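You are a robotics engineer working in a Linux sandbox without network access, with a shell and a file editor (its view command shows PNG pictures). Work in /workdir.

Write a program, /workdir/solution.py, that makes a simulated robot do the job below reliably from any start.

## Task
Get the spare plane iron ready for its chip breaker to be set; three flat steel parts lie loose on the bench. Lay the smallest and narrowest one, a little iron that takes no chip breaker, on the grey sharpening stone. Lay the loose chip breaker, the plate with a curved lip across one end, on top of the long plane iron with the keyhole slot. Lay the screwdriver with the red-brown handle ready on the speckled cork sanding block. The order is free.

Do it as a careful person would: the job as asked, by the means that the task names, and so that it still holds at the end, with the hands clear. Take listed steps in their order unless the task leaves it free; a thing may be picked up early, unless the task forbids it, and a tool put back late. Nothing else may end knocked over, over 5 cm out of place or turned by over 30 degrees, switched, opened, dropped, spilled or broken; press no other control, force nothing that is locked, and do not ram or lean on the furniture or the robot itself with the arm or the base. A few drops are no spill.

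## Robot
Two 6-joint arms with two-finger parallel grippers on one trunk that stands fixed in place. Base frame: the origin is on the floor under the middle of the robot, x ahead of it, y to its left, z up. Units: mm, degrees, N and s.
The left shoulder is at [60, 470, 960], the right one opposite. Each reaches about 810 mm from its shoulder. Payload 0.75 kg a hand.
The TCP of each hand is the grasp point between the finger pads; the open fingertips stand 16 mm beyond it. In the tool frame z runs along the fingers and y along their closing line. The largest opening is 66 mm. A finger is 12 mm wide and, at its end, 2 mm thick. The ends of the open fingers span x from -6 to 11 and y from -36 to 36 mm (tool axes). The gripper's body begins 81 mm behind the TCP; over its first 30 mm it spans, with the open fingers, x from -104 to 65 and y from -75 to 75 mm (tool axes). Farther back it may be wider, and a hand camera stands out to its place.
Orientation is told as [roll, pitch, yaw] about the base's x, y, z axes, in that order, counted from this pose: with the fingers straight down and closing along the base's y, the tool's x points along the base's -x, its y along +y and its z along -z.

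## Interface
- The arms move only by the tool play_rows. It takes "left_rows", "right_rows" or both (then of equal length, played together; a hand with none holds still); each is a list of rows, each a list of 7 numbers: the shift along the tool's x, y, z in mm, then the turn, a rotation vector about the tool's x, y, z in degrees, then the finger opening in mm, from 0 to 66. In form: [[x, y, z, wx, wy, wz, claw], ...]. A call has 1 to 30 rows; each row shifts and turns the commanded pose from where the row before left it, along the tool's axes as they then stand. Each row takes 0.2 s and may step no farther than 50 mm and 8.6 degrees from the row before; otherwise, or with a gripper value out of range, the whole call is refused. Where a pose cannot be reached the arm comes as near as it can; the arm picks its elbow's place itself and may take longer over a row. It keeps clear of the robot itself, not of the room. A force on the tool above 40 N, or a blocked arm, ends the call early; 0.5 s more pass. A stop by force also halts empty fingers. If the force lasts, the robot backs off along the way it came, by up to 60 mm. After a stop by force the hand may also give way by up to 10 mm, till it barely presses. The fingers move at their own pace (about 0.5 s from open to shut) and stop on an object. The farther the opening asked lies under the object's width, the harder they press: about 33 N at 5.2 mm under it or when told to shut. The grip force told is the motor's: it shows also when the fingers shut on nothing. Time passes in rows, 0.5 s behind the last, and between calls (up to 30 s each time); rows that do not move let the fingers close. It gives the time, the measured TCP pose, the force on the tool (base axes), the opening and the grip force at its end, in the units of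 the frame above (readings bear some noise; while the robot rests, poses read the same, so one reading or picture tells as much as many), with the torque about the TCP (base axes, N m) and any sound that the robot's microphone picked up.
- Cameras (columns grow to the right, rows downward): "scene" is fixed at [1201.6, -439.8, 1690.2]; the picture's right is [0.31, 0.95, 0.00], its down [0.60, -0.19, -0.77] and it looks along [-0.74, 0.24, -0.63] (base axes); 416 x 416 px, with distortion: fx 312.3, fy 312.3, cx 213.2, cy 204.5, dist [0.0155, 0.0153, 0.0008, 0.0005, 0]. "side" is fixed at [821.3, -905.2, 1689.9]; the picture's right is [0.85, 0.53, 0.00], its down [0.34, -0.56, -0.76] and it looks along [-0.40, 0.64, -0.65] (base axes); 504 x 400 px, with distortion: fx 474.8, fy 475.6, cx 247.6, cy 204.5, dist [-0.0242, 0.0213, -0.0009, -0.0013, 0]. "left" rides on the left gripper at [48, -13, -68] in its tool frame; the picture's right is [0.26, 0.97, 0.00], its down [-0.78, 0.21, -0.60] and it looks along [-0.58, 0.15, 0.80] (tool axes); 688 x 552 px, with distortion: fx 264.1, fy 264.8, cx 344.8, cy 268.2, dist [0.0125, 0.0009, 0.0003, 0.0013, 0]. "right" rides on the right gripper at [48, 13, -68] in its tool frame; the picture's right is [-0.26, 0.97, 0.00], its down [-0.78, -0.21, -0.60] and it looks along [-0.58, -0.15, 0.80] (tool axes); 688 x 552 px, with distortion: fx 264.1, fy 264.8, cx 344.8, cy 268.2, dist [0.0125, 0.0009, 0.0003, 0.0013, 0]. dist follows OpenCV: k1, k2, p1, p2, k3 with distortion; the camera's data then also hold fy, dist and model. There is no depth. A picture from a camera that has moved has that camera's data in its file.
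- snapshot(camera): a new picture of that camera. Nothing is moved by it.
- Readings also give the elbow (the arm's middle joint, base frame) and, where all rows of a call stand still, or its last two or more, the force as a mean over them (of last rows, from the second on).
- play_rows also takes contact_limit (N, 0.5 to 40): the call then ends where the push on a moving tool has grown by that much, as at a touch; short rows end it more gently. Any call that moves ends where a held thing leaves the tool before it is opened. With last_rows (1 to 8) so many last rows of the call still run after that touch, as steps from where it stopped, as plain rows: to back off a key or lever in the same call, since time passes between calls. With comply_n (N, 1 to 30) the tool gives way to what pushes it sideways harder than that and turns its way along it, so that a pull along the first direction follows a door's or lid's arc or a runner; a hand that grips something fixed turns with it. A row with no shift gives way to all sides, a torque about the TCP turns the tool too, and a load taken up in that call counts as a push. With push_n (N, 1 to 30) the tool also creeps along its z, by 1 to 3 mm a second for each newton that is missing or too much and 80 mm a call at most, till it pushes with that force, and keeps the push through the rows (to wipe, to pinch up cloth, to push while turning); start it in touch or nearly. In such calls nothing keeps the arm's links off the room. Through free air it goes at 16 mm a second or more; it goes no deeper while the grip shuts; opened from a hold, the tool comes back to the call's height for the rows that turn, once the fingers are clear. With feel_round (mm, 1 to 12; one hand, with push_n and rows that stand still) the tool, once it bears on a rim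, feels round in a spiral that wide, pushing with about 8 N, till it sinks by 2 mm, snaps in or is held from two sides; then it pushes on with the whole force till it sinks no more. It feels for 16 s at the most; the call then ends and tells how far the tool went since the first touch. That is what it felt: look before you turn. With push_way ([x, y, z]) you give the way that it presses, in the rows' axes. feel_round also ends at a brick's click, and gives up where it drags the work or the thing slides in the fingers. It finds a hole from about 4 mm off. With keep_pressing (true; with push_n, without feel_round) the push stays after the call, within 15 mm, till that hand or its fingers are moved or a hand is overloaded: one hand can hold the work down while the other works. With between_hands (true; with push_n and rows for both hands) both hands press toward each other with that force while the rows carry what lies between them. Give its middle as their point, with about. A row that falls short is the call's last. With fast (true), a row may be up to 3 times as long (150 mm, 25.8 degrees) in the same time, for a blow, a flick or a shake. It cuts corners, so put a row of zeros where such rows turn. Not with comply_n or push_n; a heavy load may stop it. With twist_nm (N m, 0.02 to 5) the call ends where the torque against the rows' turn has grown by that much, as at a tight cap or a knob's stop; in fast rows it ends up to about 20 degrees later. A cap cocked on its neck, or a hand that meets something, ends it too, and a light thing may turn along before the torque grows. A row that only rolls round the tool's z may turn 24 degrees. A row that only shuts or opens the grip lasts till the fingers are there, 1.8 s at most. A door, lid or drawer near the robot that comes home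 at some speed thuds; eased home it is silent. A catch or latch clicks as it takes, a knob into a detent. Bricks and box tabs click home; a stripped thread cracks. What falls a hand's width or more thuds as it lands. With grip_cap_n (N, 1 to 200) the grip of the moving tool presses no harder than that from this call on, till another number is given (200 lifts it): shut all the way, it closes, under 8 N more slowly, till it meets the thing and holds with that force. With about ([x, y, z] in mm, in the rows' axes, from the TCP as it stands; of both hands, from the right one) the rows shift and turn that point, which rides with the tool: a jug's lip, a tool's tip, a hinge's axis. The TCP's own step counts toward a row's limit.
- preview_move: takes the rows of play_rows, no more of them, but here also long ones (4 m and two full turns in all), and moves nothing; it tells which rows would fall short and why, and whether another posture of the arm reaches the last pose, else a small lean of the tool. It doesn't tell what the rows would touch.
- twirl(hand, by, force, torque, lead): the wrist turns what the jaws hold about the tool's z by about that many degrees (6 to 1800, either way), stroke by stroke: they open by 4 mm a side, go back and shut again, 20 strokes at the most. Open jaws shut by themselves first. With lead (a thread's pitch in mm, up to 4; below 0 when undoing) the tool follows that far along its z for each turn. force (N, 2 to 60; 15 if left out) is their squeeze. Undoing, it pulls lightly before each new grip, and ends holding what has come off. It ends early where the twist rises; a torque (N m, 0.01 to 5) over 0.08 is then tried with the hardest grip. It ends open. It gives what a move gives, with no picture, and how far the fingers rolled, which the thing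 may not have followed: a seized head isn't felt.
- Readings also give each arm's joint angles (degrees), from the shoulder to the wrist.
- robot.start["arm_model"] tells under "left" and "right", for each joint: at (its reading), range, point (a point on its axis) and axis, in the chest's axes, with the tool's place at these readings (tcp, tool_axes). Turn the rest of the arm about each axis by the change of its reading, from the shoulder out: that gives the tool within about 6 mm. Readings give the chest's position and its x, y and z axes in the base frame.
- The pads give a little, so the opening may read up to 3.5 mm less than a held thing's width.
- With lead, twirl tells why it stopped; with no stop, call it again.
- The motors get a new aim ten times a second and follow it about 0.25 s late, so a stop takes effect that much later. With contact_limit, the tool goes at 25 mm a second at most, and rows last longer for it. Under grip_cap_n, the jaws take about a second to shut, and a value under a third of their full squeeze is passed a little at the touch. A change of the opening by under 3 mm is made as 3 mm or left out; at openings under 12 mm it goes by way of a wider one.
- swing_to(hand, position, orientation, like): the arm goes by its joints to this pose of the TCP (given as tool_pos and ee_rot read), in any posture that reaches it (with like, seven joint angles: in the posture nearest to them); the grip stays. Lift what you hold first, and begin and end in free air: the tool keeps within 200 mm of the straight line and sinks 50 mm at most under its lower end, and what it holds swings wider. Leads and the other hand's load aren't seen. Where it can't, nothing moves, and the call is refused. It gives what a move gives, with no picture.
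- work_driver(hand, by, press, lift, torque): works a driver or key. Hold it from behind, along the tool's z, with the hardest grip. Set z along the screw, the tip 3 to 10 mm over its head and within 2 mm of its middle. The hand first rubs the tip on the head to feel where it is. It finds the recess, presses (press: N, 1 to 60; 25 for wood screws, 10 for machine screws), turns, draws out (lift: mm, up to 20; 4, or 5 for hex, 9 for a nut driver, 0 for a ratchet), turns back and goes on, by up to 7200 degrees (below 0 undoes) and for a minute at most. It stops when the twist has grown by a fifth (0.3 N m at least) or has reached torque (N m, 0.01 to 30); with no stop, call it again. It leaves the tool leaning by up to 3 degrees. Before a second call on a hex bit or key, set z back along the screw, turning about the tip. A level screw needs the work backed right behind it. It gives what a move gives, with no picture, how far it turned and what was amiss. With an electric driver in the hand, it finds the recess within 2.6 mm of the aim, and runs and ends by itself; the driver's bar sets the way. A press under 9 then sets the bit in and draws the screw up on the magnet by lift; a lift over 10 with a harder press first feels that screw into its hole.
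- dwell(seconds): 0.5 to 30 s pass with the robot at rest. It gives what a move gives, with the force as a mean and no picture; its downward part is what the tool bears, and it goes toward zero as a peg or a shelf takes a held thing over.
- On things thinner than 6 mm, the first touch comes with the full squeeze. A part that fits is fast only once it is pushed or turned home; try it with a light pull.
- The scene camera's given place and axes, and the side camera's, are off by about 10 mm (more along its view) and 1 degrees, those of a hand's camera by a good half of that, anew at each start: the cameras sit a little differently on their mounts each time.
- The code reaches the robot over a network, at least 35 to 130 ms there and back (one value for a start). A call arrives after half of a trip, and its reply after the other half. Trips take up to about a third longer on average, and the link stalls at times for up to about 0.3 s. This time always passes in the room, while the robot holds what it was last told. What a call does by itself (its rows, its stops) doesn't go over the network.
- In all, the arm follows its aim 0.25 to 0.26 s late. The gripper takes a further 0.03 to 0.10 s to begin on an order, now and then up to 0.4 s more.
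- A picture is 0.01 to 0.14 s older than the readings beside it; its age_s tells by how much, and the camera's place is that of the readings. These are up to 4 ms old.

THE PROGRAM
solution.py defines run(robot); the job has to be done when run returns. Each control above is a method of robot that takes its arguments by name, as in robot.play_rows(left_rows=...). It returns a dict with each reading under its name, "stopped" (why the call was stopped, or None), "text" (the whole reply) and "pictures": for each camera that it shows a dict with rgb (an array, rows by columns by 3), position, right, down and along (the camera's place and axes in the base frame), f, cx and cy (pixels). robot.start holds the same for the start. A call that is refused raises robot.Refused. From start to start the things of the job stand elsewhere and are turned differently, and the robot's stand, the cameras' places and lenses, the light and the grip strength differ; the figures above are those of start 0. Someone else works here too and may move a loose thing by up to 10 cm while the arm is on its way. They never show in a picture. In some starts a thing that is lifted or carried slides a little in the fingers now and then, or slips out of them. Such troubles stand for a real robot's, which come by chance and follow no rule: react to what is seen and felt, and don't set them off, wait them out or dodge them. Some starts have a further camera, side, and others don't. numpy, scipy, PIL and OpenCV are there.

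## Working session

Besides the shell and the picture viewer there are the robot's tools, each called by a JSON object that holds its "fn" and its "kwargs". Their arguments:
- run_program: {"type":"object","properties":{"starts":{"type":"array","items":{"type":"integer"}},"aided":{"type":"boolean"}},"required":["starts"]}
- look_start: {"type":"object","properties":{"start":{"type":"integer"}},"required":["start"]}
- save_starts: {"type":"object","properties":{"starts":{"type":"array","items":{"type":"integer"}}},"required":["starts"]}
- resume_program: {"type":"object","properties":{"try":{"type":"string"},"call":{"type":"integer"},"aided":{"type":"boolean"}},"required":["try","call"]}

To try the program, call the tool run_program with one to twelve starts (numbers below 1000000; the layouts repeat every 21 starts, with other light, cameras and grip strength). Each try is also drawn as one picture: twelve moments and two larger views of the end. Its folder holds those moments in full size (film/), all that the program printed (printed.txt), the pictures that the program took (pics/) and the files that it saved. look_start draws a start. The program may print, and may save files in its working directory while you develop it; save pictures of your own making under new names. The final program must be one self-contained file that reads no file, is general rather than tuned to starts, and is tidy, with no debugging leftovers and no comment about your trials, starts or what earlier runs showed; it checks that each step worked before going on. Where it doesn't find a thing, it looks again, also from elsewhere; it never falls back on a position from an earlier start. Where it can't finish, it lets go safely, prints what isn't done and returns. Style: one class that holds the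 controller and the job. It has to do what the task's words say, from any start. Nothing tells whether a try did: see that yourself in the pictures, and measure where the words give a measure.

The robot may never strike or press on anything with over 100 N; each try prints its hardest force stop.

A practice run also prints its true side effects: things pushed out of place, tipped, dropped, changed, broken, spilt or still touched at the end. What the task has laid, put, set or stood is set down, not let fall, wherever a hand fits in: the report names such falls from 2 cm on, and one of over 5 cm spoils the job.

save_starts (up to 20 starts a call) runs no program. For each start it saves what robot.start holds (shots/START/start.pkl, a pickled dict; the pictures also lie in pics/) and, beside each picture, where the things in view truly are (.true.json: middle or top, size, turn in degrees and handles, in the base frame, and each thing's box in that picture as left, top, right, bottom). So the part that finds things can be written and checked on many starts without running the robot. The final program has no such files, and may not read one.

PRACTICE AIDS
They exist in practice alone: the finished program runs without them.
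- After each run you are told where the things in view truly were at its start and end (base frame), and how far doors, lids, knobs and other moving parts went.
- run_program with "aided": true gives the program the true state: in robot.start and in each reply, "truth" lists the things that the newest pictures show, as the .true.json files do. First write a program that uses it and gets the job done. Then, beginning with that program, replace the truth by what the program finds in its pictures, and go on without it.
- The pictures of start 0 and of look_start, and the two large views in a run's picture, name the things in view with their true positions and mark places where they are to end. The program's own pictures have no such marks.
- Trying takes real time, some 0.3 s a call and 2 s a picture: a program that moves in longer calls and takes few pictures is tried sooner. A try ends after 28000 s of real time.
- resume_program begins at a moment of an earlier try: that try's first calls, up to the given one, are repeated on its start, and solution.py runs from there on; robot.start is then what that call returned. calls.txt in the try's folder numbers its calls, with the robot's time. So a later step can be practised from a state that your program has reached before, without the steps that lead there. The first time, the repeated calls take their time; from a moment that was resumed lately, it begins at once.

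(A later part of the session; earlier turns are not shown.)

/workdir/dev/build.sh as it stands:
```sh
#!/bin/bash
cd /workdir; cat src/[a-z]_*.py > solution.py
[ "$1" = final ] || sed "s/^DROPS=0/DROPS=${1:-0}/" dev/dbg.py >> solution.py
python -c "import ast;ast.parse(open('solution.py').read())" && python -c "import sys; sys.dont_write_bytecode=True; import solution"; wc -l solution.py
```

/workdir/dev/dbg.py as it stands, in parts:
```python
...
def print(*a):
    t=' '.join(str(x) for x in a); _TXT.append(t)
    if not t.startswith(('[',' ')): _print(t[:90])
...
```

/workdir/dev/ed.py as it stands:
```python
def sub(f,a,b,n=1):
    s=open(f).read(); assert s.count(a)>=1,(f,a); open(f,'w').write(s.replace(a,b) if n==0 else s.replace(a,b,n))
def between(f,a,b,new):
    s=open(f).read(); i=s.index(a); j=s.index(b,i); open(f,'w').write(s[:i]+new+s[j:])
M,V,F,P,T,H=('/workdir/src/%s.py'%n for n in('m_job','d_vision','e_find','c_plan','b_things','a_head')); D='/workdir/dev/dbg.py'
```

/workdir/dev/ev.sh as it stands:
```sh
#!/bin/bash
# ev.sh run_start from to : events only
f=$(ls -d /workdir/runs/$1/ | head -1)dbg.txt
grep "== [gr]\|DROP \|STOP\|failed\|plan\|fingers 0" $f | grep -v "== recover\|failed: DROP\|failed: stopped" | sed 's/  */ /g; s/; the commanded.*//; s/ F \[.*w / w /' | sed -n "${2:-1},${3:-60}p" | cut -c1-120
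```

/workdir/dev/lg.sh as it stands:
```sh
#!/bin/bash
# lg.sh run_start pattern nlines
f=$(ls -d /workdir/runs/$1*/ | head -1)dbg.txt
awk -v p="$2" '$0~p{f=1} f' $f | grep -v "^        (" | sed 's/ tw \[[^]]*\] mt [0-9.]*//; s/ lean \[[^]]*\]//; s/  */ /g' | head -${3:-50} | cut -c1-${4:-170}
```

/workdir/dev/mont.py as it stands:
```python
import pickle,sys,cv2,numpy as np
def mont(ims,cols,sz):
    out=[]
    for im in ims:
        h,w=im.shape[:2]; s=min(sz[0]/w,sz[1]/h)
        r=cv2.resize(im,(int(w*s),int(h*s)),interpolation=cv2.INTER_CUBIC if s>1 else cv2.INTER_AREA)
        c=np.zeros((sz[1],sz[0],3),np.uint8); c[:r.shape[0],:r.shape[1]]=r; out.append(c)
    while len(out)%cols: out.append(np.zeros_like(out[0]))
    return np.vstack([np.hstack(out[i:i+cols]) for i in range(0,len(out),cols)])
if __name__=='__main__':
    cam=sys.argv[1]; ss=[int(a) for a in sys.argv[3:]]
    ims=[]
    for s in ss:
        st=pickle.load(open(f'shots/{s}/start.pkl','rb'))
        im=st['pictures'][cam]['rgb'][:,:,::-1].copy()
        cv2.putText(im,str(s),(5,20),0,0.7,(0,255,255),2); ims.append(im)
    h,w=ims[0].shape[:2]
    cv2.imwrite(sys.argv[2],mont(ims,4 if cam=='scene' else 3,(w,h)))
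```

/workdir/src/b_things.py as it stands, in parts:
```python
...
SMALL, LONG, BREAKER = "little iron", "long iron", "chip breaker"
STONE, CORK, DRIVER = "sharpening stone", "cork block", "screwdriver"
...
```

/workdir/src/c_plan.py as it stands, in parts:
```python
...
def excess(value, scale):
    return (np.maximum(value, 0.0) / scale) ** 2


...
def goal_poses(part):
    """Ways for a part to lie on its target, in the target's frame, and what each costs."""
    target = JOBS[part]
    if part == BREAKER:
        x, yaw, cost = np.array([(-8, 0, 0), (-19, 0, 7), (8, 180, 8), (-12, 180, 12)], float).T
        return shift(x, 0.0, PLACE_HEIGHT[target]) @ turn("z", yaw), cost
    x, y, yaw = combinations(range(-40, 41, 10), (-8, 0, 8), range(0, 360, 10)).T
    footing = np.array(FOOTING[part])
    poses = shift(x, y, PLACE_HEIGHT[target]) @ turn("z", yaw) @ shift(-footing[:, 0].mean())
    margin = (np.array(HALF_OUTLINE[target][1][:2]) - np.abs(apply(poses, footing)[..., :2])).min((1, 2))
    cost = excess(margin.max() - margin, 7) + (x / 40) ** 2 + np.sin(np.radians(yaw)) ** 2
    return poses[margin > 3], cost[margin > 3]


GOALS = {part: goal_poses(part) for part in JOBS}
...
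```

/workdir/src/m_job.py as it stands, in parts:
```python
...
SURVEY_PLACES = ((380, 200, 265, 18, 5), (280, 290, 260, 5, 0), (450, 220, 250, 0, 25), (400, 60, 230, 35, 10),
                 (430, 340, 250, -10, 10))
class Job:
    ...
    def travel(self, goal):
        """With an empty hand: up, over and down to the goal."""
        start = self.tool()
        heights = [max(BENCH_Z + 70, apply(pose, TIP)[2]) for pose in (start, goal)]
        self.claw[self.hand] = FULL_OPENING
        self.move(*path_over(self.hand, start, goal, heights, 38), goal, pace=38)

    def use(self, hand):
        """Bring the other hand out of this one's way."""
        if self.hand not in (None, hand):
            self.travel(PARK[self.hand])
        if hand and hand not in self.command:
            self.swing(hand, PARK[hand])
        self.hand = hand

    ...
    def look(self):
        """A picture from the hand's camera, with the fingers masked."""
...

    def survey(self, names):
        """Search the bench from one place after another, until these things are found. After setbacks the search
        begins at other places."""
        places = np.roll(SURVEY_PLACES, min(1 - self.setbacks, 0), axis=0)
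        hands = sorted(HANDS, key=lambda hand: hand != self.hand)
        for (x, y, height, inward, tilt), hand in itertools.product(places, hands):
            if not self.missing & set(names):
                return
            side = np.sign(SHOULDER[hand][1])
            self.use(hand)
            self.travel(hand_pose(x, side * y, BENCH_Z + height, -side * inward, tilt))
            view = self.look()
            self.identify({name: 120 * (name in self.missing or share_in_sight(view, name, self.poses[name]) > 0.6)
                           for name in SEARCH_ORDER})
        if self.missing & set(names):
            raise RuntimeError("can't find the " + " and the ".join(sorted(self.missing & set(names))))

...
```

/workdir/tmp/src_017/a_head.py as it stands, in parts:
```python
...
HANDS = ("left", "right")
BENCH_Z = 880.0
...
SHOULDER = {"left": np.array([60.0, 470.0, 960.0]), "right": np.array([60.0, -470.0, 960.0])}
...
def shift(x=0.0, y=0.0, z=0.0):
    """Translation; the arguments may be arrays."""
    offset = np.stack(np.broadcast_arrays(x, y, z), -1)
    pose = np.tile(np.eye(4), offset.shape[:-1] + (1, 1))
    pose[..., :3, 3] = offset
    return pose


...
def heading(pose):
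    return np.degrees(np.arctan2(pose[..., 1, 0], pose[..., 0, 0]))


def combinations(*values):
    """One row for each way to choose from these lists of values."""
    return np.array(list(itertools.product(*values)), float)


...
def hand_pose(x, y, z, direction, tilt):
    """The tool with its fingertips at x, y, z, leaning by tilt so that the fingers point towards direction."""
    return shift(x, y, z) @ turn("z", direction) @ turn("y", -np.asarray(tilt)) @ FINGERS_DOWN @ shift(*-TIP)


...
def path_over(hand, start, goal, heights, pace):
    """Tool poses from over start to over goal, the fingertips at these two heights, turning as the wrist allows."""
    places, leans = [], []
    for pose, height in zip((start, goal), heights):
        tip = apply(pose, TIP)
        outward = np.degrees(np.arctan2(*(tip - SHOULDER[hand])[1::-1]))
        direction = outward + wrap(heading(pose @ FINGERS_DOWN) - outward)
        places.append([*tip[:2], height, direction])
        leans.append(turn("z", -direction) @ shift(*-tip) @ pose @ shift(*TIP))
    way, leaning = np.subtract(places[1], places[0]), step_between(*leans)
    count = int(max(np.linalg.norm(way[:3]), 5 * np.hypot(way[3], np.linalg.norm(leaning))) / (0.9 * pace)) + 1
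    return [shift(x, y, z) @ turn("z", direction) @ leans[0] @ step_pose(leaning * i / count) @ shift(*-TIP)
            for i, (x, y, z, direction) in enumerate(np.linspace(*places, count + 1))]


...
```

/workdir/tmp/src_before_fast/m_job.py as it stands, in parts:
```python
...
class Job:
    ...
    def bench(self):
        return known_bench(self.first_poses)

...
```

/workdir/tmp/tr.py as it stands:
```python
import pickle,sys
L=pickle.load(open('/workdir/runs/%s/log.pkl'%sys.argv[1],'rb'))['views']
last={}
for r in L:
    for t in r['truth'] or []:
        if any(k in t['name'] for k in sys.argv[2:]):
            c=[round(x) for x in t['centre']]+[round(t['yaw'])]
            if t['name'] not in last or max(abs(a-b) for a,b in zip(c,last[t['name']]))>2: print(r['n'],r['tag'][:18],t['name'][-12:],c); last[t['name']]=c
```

```bash
cd /workdir; dev/ev.sh 022_start93 1 45; echo; dev/ev.sh 022_start101 1 60; echo; dev/ev.sh 022_start95 1 30
```

```text
 plan little iron 11.3 left [ 0. 25. 0.] [483.9 36. -90. ]
 plan little iron 11.3 left [ 0. 25. 0.] [482.9 36. -90. ]
[ 10 19.4] == grasp little iron
[ 18 28.6] fingers 0.0 l tip [517. 38.5 881.6] dir -27 w 34.0
 STOP stopped in row 6 (left hand): the held thing left the tool
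 plan little iron 13.9 left [ 0. 25. 0.] [482.7 36. -90. ]
 plan little iron 10.8 left [ 0. 25. 0.] [482.8 36. -90. ]
[ 26 39.3] == grasp little iron
[ 36 49.8] fingers 0.0 l tip [515.9 39.4 881.6] dir -26 w 34.0
 plan little iron 5.6 right [180. 35. 10.] None
 plan little iron 3.4 right [180. 35. 10.] None
[ 47 70.5] == grasp little iron
[ 55 79.4] fingers 0.0 r tip [488.7 28.7 881.9] dir 90 w 34.0
 STOP stopped in row 6 (right hand): the held thing left the tool
 plan little iron 4.4 right [180. 35. 10.] None
 plan little iron 2.8 right [180. 35. 10.] None
[ 63 92.5] == grasp little iron
[ 77 108.0] fingers 0.0 r tip [490.8 24.5 881.7] dir 86 w 34.0
 plan chip breaker 13.8 left [180. 20. 0.] [488.3 60. 90. ]
 plan chip breaker 12.0 left [180. 20. 0.] [489.2 60. 90. ]
[ 90 129.9] == grasp chip breaker
[102 141.9] fingers 0.0 l tip [493.9 169.5 883.2] dir -90 w 49.9
 plan chip breaker 8.7 right [ 0. 40. -10.] None
 plan chip breaker 7.2 right [ 0. 40. -10.] None
[116 164.4] == grasp chip breaker
 STOP stopped in row 3 (right hand): the force on the tool passed its limit at 40 N (the readings are from after the sto
 STOP stopped in row 3 (right hand): the force on the tool passed its limit at 40 N (the readings are from after the sto
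 STOP stopped in row 3 (right hand): the force on the tool passed its limit at 40 N (the readings are from after the sto
 plan chip breaker 11.7 right [ 0. 35. -38.] None
 plan chip breaker 9.7 right [ 0. 35. -38.] None
[126 176.7] == grasp chip breaker
[141 193.0] fingers 0.0 r tip [492.4 22.4 882.4] dir 91 w 49.9
 STOP stopped in row 16 (right hand): the held thing left the tool
 plan chip breaker 3.9 right [ 0. 35. -10.] None
 plan chip breaker 1.8 right [ 0. 35. -10.] None
[154 216.4] == grasp chip breaker
[162 225.1] fingers 0.0 r tip [496. 29.1 883. ] dir 36 w 49.9
 STOP stopped in row 10 (right hand): the held thing left the tool
 plan chip breaker 2.8 right [ 0. 30. -10.] None
 plan chip breaker 0.9 right [ 0. 30. -10.] None
[172 240.3] == grasp chip breaker
[180 252.4] fingers 0.0 r tip [550.5 -52.9 883.7] dir 33 w 49.9
 plan screwdriver 2.5 left [180. 25. 10.] None
 plan screwdriver 0.4 left [180. 25. 10.] None
[199 280.2] == grasp screwdriver

 plan little iron 14.8 left [ 0. 35. -10.] [491.6 -12. -90. ]
 plan little iron 12.5 left [ 0. 35. -10.] [489.3 -12. -90. ]
[ 24 42.8] == grasp little iron
[ 32 51.2] fingers 0.0 l tip [512.7 -6.5 880.6] dir -38 w 34.0
 STOP stopped in row 7 (left hand): the held thing left the tool
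 plan little iron 2.0 right [ 0. 15. 20.] None
transfer failed: it isn't where it was
 plan little iron 4.1 right [180. 15. -30.] None
transfer failed: it isn't where it was
 plan little iron 16.3 left [ 0. 35. -10.] [513.3 0. 0. ]
 plan little iron 10.3 left [ 0. 30. -10.] [483. -12. -90.]
[ 70 127.3] == grasp little iron
[ 82 140.2] fingers 0.0 l tip [494.1 4. 880.5] dir -42 w 34.0
 plan little iron 2.5 right [180. 25. 10.] None
 plan little iron 0.7 right [180. 25. 10.] None
[ 92 158.1] == grasp little iron
[112 179.1] fingers 0.0 r tip [484. -17.2 881.8] dir 90 w 34.0
 plan chip breaker 13.3 left [180. 25. 20.] [492.3 24. 90. ]
 plan chip breaker 10.3 left [180. 25. 20.] [493. 24. 90.]
[124 200.0] == grasp chip breaker
[136 212.5] fingers 0.0 l tip [488.2 141.1 882.4] dir -90 w 49.7
 STOP stopped in row 8 (left hand): the held thing left the tool
 plan chip breaker 11.0 left [180. 25. 10.] [492.4 24. 90. ]
 plan chip breaker 9.0 left [180. 25. 10.] [492.5 24. 90. ]
[144 223.7] == grasp chip breaker
[152 232.6] fingers 0.0 l tip [478.8 115.9 882.7] dir -72 w 50.0
 plan chip breaker 5.3 right [ 0. 35. -10.] None
 plan chip breaker 3.4 right [ 0. 35. -10.] None
[164 251.7] == grasp chip breaker
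transfer failed: it has moved
 plan chip breaker 8.9 right [ 0. 30. -20.] None
 plan chip breaker 10.8 left [180. 25. 10.] [491.6 24. 90. ]
 plan chip breaker -5.2 left [180. 25. 10.] [491.6 24. 90. ]
[173 266.7] == grasp chip breaker
[185 279.9] fingers 0.0 l tip [493.4 84.2 882.6] dir -88 w 49.7
 plan chip breaker 5.2 right [ 0. 35. -10.] None
 plan chip breaker 3.2 right [ 0. 35. -10.] None
[196 297.7] == grasp chip breaker
[214 315.8] fingers 0.0 r tip [492.1 16.2 883.3] dir 90 w 49.7
 plan screwdriver 1.7 left [180. 25. 0.] None
 plan screwdriver -0.3 left [180. 25. 0.] None
[226 336.1] == grasp screwdriver
[235 345.0] fingers 0.0 l tip [477.4 370.6 890.1] dir 78 w 28.9
 STOP stopped in row 9 (left hand): the held thing left the tool
 plan screwdriver 1.8 left [180. 25. 0.] None
 plan screwdriver -0.3 left [180. 25. 0.] None
[243 356.8] == grasp screwdriver
[252 367.4] fingers 0.0 l tip [490.7 360.9 888.6] dir 68 w 28.6
 STOP stopped in row 7 (left hand): the held thing left the tool
 plan screwdriver 1.8 left [180. 25. 0.] None
 plan screwdriver -0.3 left [180. 25. 0.] None
[260 378.8] == grasp screwdriver
[272 392.1] fingers 0.0 l tip [489.4 359.4 888.4] dir 65 w 28.9

 plan little iron 14.7 left [ 0. 25. 0.] [490.3 48. -90. ]
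 plan little iron 13.4 left [ 0. 25. 0.] [489.9 48. -90. ]
[ 18 32.6] == grasp little iron
[ 26 41.5] fingers 0.0 l tip [504.8 41.1 880.6] dir -46 w 34.2
 plan little iron 7.7 right [180. 40. 10.] None
 plan little iron 5.7 right [180. 40. 10.] None
[ 36 60.3] == grasp little iron
[ 54 78.9] fingers 0.0 r tip [492.9 38.8 881.1] dir 90 w 34.2
 plan chip breaker 14.7 left [180. 20. 0.] [488.5 60. 90. ]
 plan chip breaker 12.8 left [180. 20. 0.] [489.1 60. 90. ]
[ 66 100.7] == grasp chip breaker
[ 76 111.7] fingers 0.0 l tip [488.7 169. 882.4] dir -91 w 49.8
 plan chip breaker 9.1 right [ 0. 40. -10.] None
 plan chip breaker 14.7 left [180. 20. 0.] [487.7 60. 90. ]
 plan chip breaker -1.2 left [180. 20. 0.] [487.2 60. 90. ]
[ 89 138.2] == grasp chip breaker
[ 97 147.8] fingers 0.0 l tip [525.4 144.4 883. ] dir -96 w 49.8
 plan chip breaker 8.6 right [ 0. 40. -10.] None
 plan chip breaker 6.8 right [ 0. 40. -10.] None
[110 168.6] == grasp chip breaker
[125 184.6] fingers 0.0 r tip [488.2 51.7 882. ] dir 91 w 49.8
 plan screwdriver 11.6 left [180. 35. 10.] None
 plan screwdriver 9.2 left [180. 35. 10.] None
[137 207.8] == grasp screwdriver
[147 218.9] fingers 0.0 l tip [470. 291.8 886.5] dir -4 w 30.4
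```

```bash
cd /workdir; python tmp/tr.py 022_start95 "spare chip breaker" | grep -v screw;  dev/lg.sh 022_start95 "^. 76 " 36 150 | grep -v "^ [cls][hoi][arnt][^p ]"; echo; python tmp/tr.py 022_start101 "block plane" "spare chip breaker"| grep -v screw; dev/lg.sh 022_start101 "STOP" 60 150 | grep -v "^ [cs][hoc]"
```

```text
4 survey  chip breaker [490, 173, 888, 0]
[ 76 111.7] fingers 0.0 l tip [488.7 169. 882.4] dir -91 F [-11.3 5.9 8.6] w 49.8
[ 77 111.7] held q0.97 [0.4 0.1 0.1 0.5 0.5 0.2] tip in part [-1. -0. 3.2] l tip [488.7 169. 882.4] dir -91 F [-11.3 5.9 8.6] w 49.8
[ 77 111.7] == set_down 
[ 78 115.5] settle [-0.5 0.1 -1.3] -> [-0.5 0.1 -1.3] [ 0.1 0.2 -0.1] 0
 room [7.6 7.6]
[ 80 117.9] fingers 64.8 l tip [493. 58.6 883. ] dir -90 F [12.3 -6.9 11.8] w 64.2
[ 81 119.8] == inspect chip breaker
[ 83 121.0] see l tip [491.1 79. 948.3] dir -90 F [ 24.1 -19.9 2.5] w 65.0
 chip brea q0.94 at [488.9 59.7 879.4 90.1] d [0.3 0.5 0.1 0.1]
[ 83 121.0] == survey 
[ 83 121.0] == survey 
 plan chip breaker 9.1 right [ 0. 40. -10.] None
[ 84 125.7] == inspect chip breaker
[ 86 129.7] see r tip [488.9 10.1 937.2] dir 90 F [-4.5 -4. 3.8] w 66.1
 chip brea q0.90 at [518.1 123.2 879.4 85.3] d [ 63.4 -29.4 0.1 -4.8]
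 plan chip breaker 14.7 left [180. 20. 0.] [487.7 60. 90. ]
[ 87 134.6] == inspect chip breaker
[ 89 138.2] see l tip [518.6 143.7 950. ] dir -95 F [-25.1 14.3 -7.1] w 65.0
 chip brea q0.97 at [526.3 146.8 880.1 83.9] d [24.2 -6.2 0.7 -1.4]
 plan chip breaker -1.2 left [180. 20. 0.] [487.2 60. 90. ]
[ 89 138.2] == grasp chip breaker
 room [7.6 7.6]
[ 91 141.8] settle [ 0.2 1. -2.4] -> [ 0.2 1. -2.4] [-0. -0. -0.] 0
[ 92 141.8] see l tip [526.4 147.8 917.8] dir -96 F [ 8.2 -4.1 6.9] w 65.0
 chip brea q0.93 at [526.4 145.9 879.6 84. ] d [-0.8 -0.2 -0.6 0.1]
 room [7.6 7.6]
[ 93 143.7] settle [ 0.4 -0.2 -0.2] -> [ 0.4 -0.2 -0.2] [-0. -0. 0.2] 0
[ 94 143.7] see l tip [526.7 145.8 894.4] dir -96 F [ 5.5 -1.8 7.6] w 65.0
 chip brea q0.97 at [526.6 145.8 879.7 84. ] d [-0.1 -0.2 0.1 -0. ]
[ 96 145.7] see l tip [527.2 145.4 882.9] dir -96 F [16.5 -6. 16.7] w 65.7

4 survey  k plane iron [518, -10, 881, -128]
4 survey  chip breaker [490, 123, 888, 0]
 STOP stopped in row 7 (left hand): the held thing left the tool; the commanded pose is now the measured one | 
transfer failed: stopped in row 7 (left hand): the held thing left the tool
[ 36 55.4] == recover 
[ 37 56.4] == survey 
[ 39 59.1] see l tip [ 378.5 199.6 1147.8] dir -18 F [ -2.8 1.9 -11.3] w 65.6
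 little ir q0.80 at [ 456.4 -231.2 898.1 -84. ] d [ 127.8 -193.1 18.1 -36.7]
 plan little iron 2.0 right [ 0. 15. 20.] None
[ 41 64.7] == inspect little iron
[ 43 68.1] see r tip [ 458.9 -254.2 964.5] dir -84 F [-14.8 -7. -3.1] w 65.9
transfer failed: it isn't where it was
[ 43 68.1] == recover 
[ 44 71.0] == survey 
[ 46 74.8] see r tip [ 380.6 -199.9 1146.3] dir 18 F [-14.4 -14.7 -16.3] w 65.9
 long iron q1.00 at [552.9 -79.4 878.7 26.7] d [ 3.6 3.9 -0.9 -0.2]
[ 49 81.8] see l tip [ 378.4 198.1 1145.1] dir -18 F [-16.8 15. -17.4] w 65.6
 little ir q0.82 at [ 454.2 -221.8 904.1 -85. ] d [-12.3 0.4 -0.1 -0.7]
 plan little iron 4.1 right [180. 15. -30.] None
[ 50 85.1] == inspect little iron
[ 52 88.9] see r tip [ 453.8 -228.8 983.8] dir 96 F [-16.7 -4.2 -4.1] w 65.9
 long iron q0.99 at [551. -82.7 877.2 26.2] d [-3.2 -2.5 -1.5 -0.6]
transfer failed: it isn't where it was
[ 52 88.9] == recover 
[ 53 91.5] == survey 
[ 55 95.3] see r tip [ 278.7 -291.3 1142.6] dir 5 F [ 2.2 2.3 -8.4] w 65.9
[ 58 100.6] see l tip [ 279.3 288.9 1138.5] dir -5 F [ -8.7 8.5 -13.4] w 65.6
[ 61 105.3] see r tip [ 453.2 -217.2 1134.3] dir 0 F [-12.8 -11.7 -12.5] w 65.9
 long iron q1.00 at [550.7 -79.6 879.6 27. ] d [1.4 2.9 2.8 0.8]
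[ 64 112.2] see l tip [ 450.2 220.8 1130.9] dir 0 F [-14.2 13.1 -11.1] w 65.6
 long iron q0.92 at [551.8 -83.4 881.6 26.5] d [-0.8 -3.9 2. -0.5]
[ 67 118.4] see r tip [ 381.6 -82. 1111.6] dir 35 F [1.8 0.9 5.6] w 65.9
 little ir q0.93 at [495.2 1.4 879.5 -41.8] d [-196.6 58.4 -101.8 43.2]
 long iron q1.00 at [549.1 -79.5 879.8 26.4] d [-0.6 4.7 -1.8 -0. ]
 plan little iron 16.3 left [ 0. 35. -10.] [513.3 0. 0. ]
[ 68 123.7] == inspect little iron
[ 70 127.3] see l tip [460.8 31.1 942.6] dir -41 F [-4.7 7.2 1.4] w 65.6
 little ir q1.00 at [495.8 -3.2 879.8 -42. ] d [ 3.5 -3. 0.3 -0.2]
 long iron q1.00 at [550.1 -84. 880.4 26.1] d [-1.1 -4.5 0.6 -0.3]
 plan little iron 10.3 left [ 0. 30. -10.] [483. -12. -90.]
[ 70 127.3] == grasp little iron
 room [10. 10.]Traceback (most recent call last):
  File "/workdir/tmp/tr.py", line 7, in <module>
    c=[round(x) for x in t['centre']]+[round(t['yaw'])]
                                             ~^^^^^^^
KeyError: 'yaw'
Traceback (most recent call last):
  File "/workdir/tmp/tr.py", line 7, in <module>
    c=[round(x) for x in t['centre']]+[round(t['yaw'])]
                                             ~^^^^^^^
KeyError: 'yaw'
```

```bash
cd /workdir/dev; sed -i "s/if any(k in t\['name'\] for k in sys.argv\[2:\]):/if 'yaw' in t and any(k in t['name'] for k in sys.argv[2:]):/" ../tmp/tr.py; python sv.py 022_start101 39 46 49 55 64 67; cd ..;  dev/lg.sh 022_start101 "^.164 " 16 150 | grep -v "^ [s][hoc]"; python tmp/tr.py 022_start101 "block plane" "spare chip breaker"
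```

```text
[164 251.7] see r tip [493.3 -22.1 940.1] dir 91 F [-19.9 -16.3 -3.4] w 65.9
 cork bloc q0.90 at [588.4 115.4 880.5 127.6] d [-1.6 3.5 1.2 -0.4]
 chip brea q0.93 at [492.1 24.6 879.8 90.9] d [ 1.6 0.5 -0.2 0.1]
 plan chip breaker 3.4 right [ 0. 35. -10.] None
[164 251.7] == grasp chip breaker
 room [7.6 7.6]
[166 254.4] settle [-0.1 -0.1 -1.5] -> [-0.1 -0.1 -1.5] [-0. 0.5 -0.2] 0
[167 254.4] see r tip [492.1 14.5 918.5] dir 91 F [26.4 23.3 1.8] w 65.9
 cork bloc q0.89 at [588.6 119.2 879.2 126.5] d [ 2.9 -2.4 -1.4 -1.1]
transfer failed: it has moved
[167 254.4] == recover 
[168 256.2] == survey 
 plan chip breaker 8.9 right [ 0. 30. -20.] None
[168 256.2] == inspect chip breaker
[170 258.3] see r tip [492.9 -25.2 943.8] dir 91 F [26.9 21.2 3.4] w 65.9
 cork bloc q0.93 at [589.2 117.6 879.9 126.4] d [-1.7 0.5 0.7 -0.2]
4 survey  k plane iron [518, -10, 881, -128]
4 survey  chip breaker [490, 123, 888, 0]
34 grasp little iron k plane iron [518, -6, 882, -128]
39 survey  k plane iron [499, -1, 881, -132]
83 grasp little iron k plane iron [503, 1, 882, -133]
89 inspect little iro k plane iron [489, -11, 881, -179]
115 aim  k plane iron [495, -115, 955, 86]
121 inspect little iro k plane iron [539, -217, 907, 87]
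142 survey  chip breaker [480, 108, 888, 18]
153 grasp chip breaker chip breaker [484, 109, 888, 17]
160 inspect chip break chip breaker [496, 25, 888, 1]
167 grasp chip breaker chip breaker [497, 77, 888, 2]
193 inspect chip break chip breaker [496, 25, 888, 1]
217 aim  chip breaker [503, 16, 939, -63]
223 inspect chip break chip breaker [545, -85, 891, -63]
```

View /workdir/tmp/m1.png

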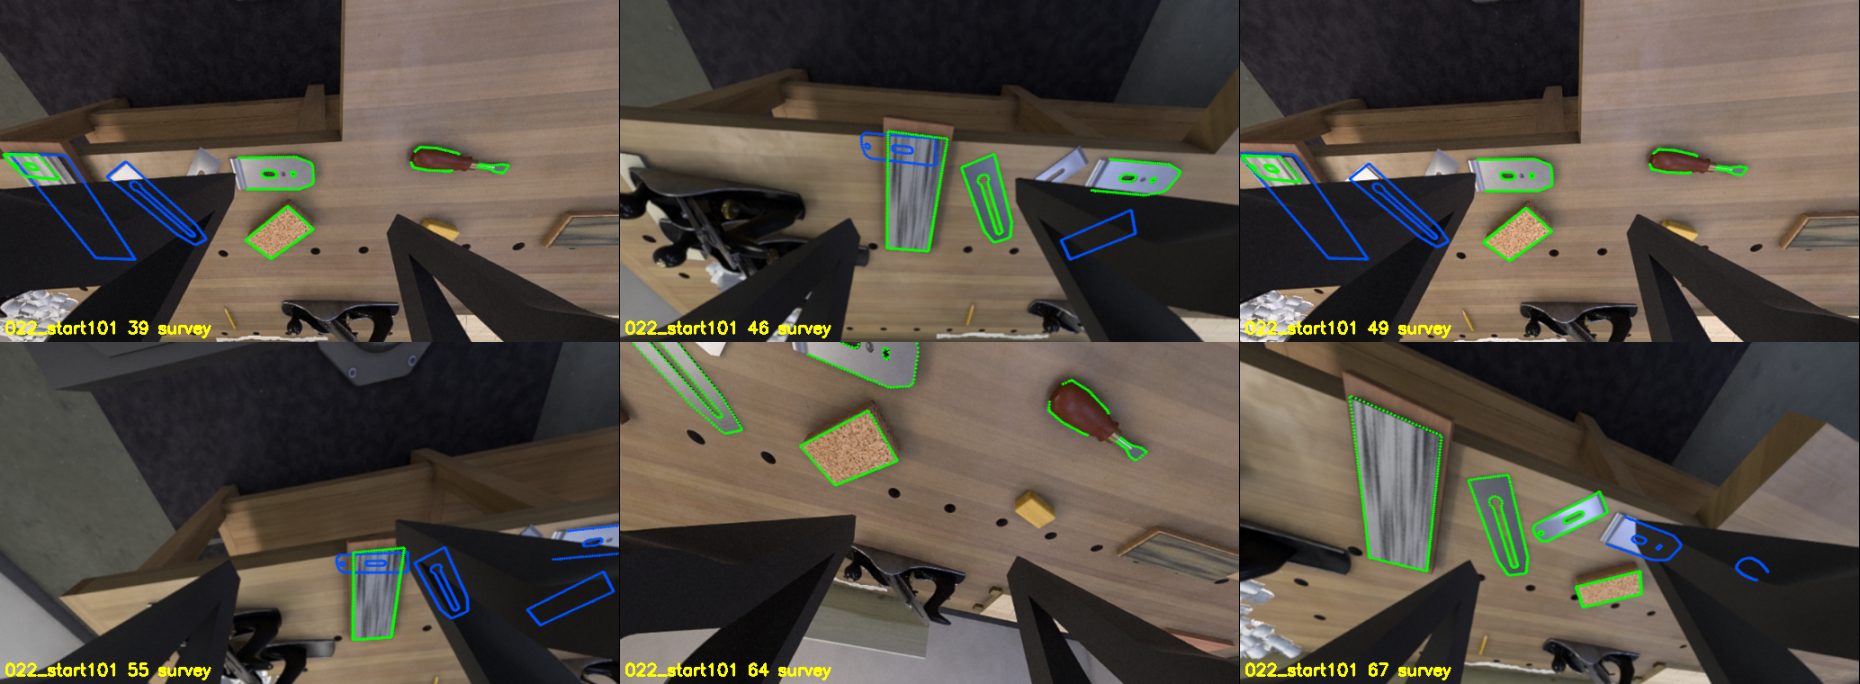

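```bash
cd /workdir/dev; python - <<'E'
from ed import *
between(M,"    def survey(self, names):","            view = self.look()\n",'''    def lookouts(self, names):
        """Hands and tool poses to search from: towards where these things were last, then all round the bench."""
        for name in sorted(self.missing & set(names) & set(self.poses)):
            place = self.poses[name][:3, 3]
            hand = min(HANDS, key=lambda hand: np.linalg.norm(place - SHOULDER[hand]) - 200 * (hand == self.hand))
            yield hand, hand_pose(*place[:2], BENCH_Z, bearing(hand, place), 22) @ shift(z=-200)
        hands = sorted(HANDS, key=lambda hand: hand != self.hand)
        for (x, y, height, inward, tilt), hand in itertools.product(SURVEY_PLACES, hands):
            side = np.sign(SHOULDER[hand][1])
            yield hand, hand_pose(x, side * y, BENCH_Z + height, -side * inward, tilt)

    def survey(self, names):
        """Search from one place after another until these things are found. After setbacks it begins elsewhere."""
        lookouts, first = list(self.lookouts(names)), 2 * max(self.setbacks - 1, 0)
        for hand, tool in lookouts[first:] + lookouts[:first]:
            if not self.missing & set(names):
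                return
            self.use(hand)
            self.travel(tool)
''')
sub(H,"""        outward = np.degrees(np.arctan2(*(tip - SHOULDER[hand])[1::-1]))
""","""        outward = bearing(hand, tip)
""")
sub(H,"def combinations(",'''def bearing(hand, point):
    """The direction from a shoulder to a point, seen from above."""
    return np.degrees(np.arctan2(*(point - SHOULDER[hand])[1::-1]))


def combinations(''')
sub(P,"""    cost = excess(margin.max() - margin, 7) + (x / 40) ** 2 + np.sin(np.radians(yaw)) ** 2
""","""    cost = excess(18 - margin, 5) + (poses[:, :2, 3] ** 2).sum(1) / 25 ** 2 + 2 * np.sin(np.radians(yaw)) ** 2
""")
E
python - <<'E'
from lib import *
for p in (SMALL,DRIVER):
    G,c=GOALS[p]; print(p,len(c))
    for yaw in (0,20,40,60,90):
        k=np.flatnonzero(np.abs(heading(G)-yaw)<1)
        if len(k): i=k[c[k].argmin()]; print(yaw,G[i][:2,3],'%.1f'%c[i])
E
cd ..; dev/lg.sh 022_start93 "^.116 " 22 150 | grep -v "^ [s][hoc]"
```

```text
little iron 162
0 [0. 0.] 0.0
screwdriver 440
0 [-12.5   0. ] 0.3
20 [-11.14  -7.7 ] 0.5
40 [  2.76 -14.46] 2.0
60 [ -1.25 -19.49] 6.8
90 [ -0.  -22.5] 11.2
[116 164.4] see r tip [489.4 10.2 936.6] dir 90 F [-13.7 -12. -0.2] w 66.1
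 chip brea q0.95 at [491.2 59.4 879.4 90. ] d [ 1.1 -1.2 -0.9 0.1]
 long iron q0.87 at [557.5 -31.9 880.7 27.2] d [ 1.7 0.2 -1.1 0.1]
 plan chip breaker 7.2 right [ 0. 40. -10.] None
[116 164.4] == grasp chip breaker
 room [7.6 7.6]
 STOP stopped in row 3 (right hand): the force on the tool passed its limit at 40 N (the readings are from after the stop); the commanded pose is now 
 STOP stopped in row 3 (right hand): the force on the tool passed its limit at 40 N (the readings are from after the stop); the commanded pose is now 
 STOP stopped in row 3 (right hand): the force on the tool passed its limit at 40 N (the readings are from after the stop); the commanded pose is now 
transfer failed: stopped in row 3 (right hand): the force on the tool passed its limit at 40 N (the readings are from after the stop)
[123 173.2] == recover 
[124 174.4] == survey 
 plan chip breaker 11.7 right [ 0. 35. -38.] None
[124 174.4] == inspect chip breaker
[126 176.7] see r tip [492.7 -14. 940.7] dir 90 F [28.1 21.3 2.6] w 66.1
 chip brea q0.93 at [491.3 59.4 879.1 90.1] d [-0.1 -0. -0.3 0.1]
 long iron q1.00 at [557.8 -32.1 880.5 27.2] d [ 0.1 -0.3 -0.3 0. ]
 plan chip breaker 9.7 right [ 0. 35. -38.] None
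[126 176.7] == grasp chip breaker
 room [7.6 7.6]
[131 183.1] settle [-0.4 1.9 -3.7] -> [ 0.8 0.5 -2.7] [-0.1 0.6 0.2] 3
[132 183.1] see r tip [492.2 21.9 916.6] dir 90 F [5.7 4. 6.7] w 66.1
```

```bash
cd /workdir; dev/build.sh 2
```

```text
1529 solution.py
```

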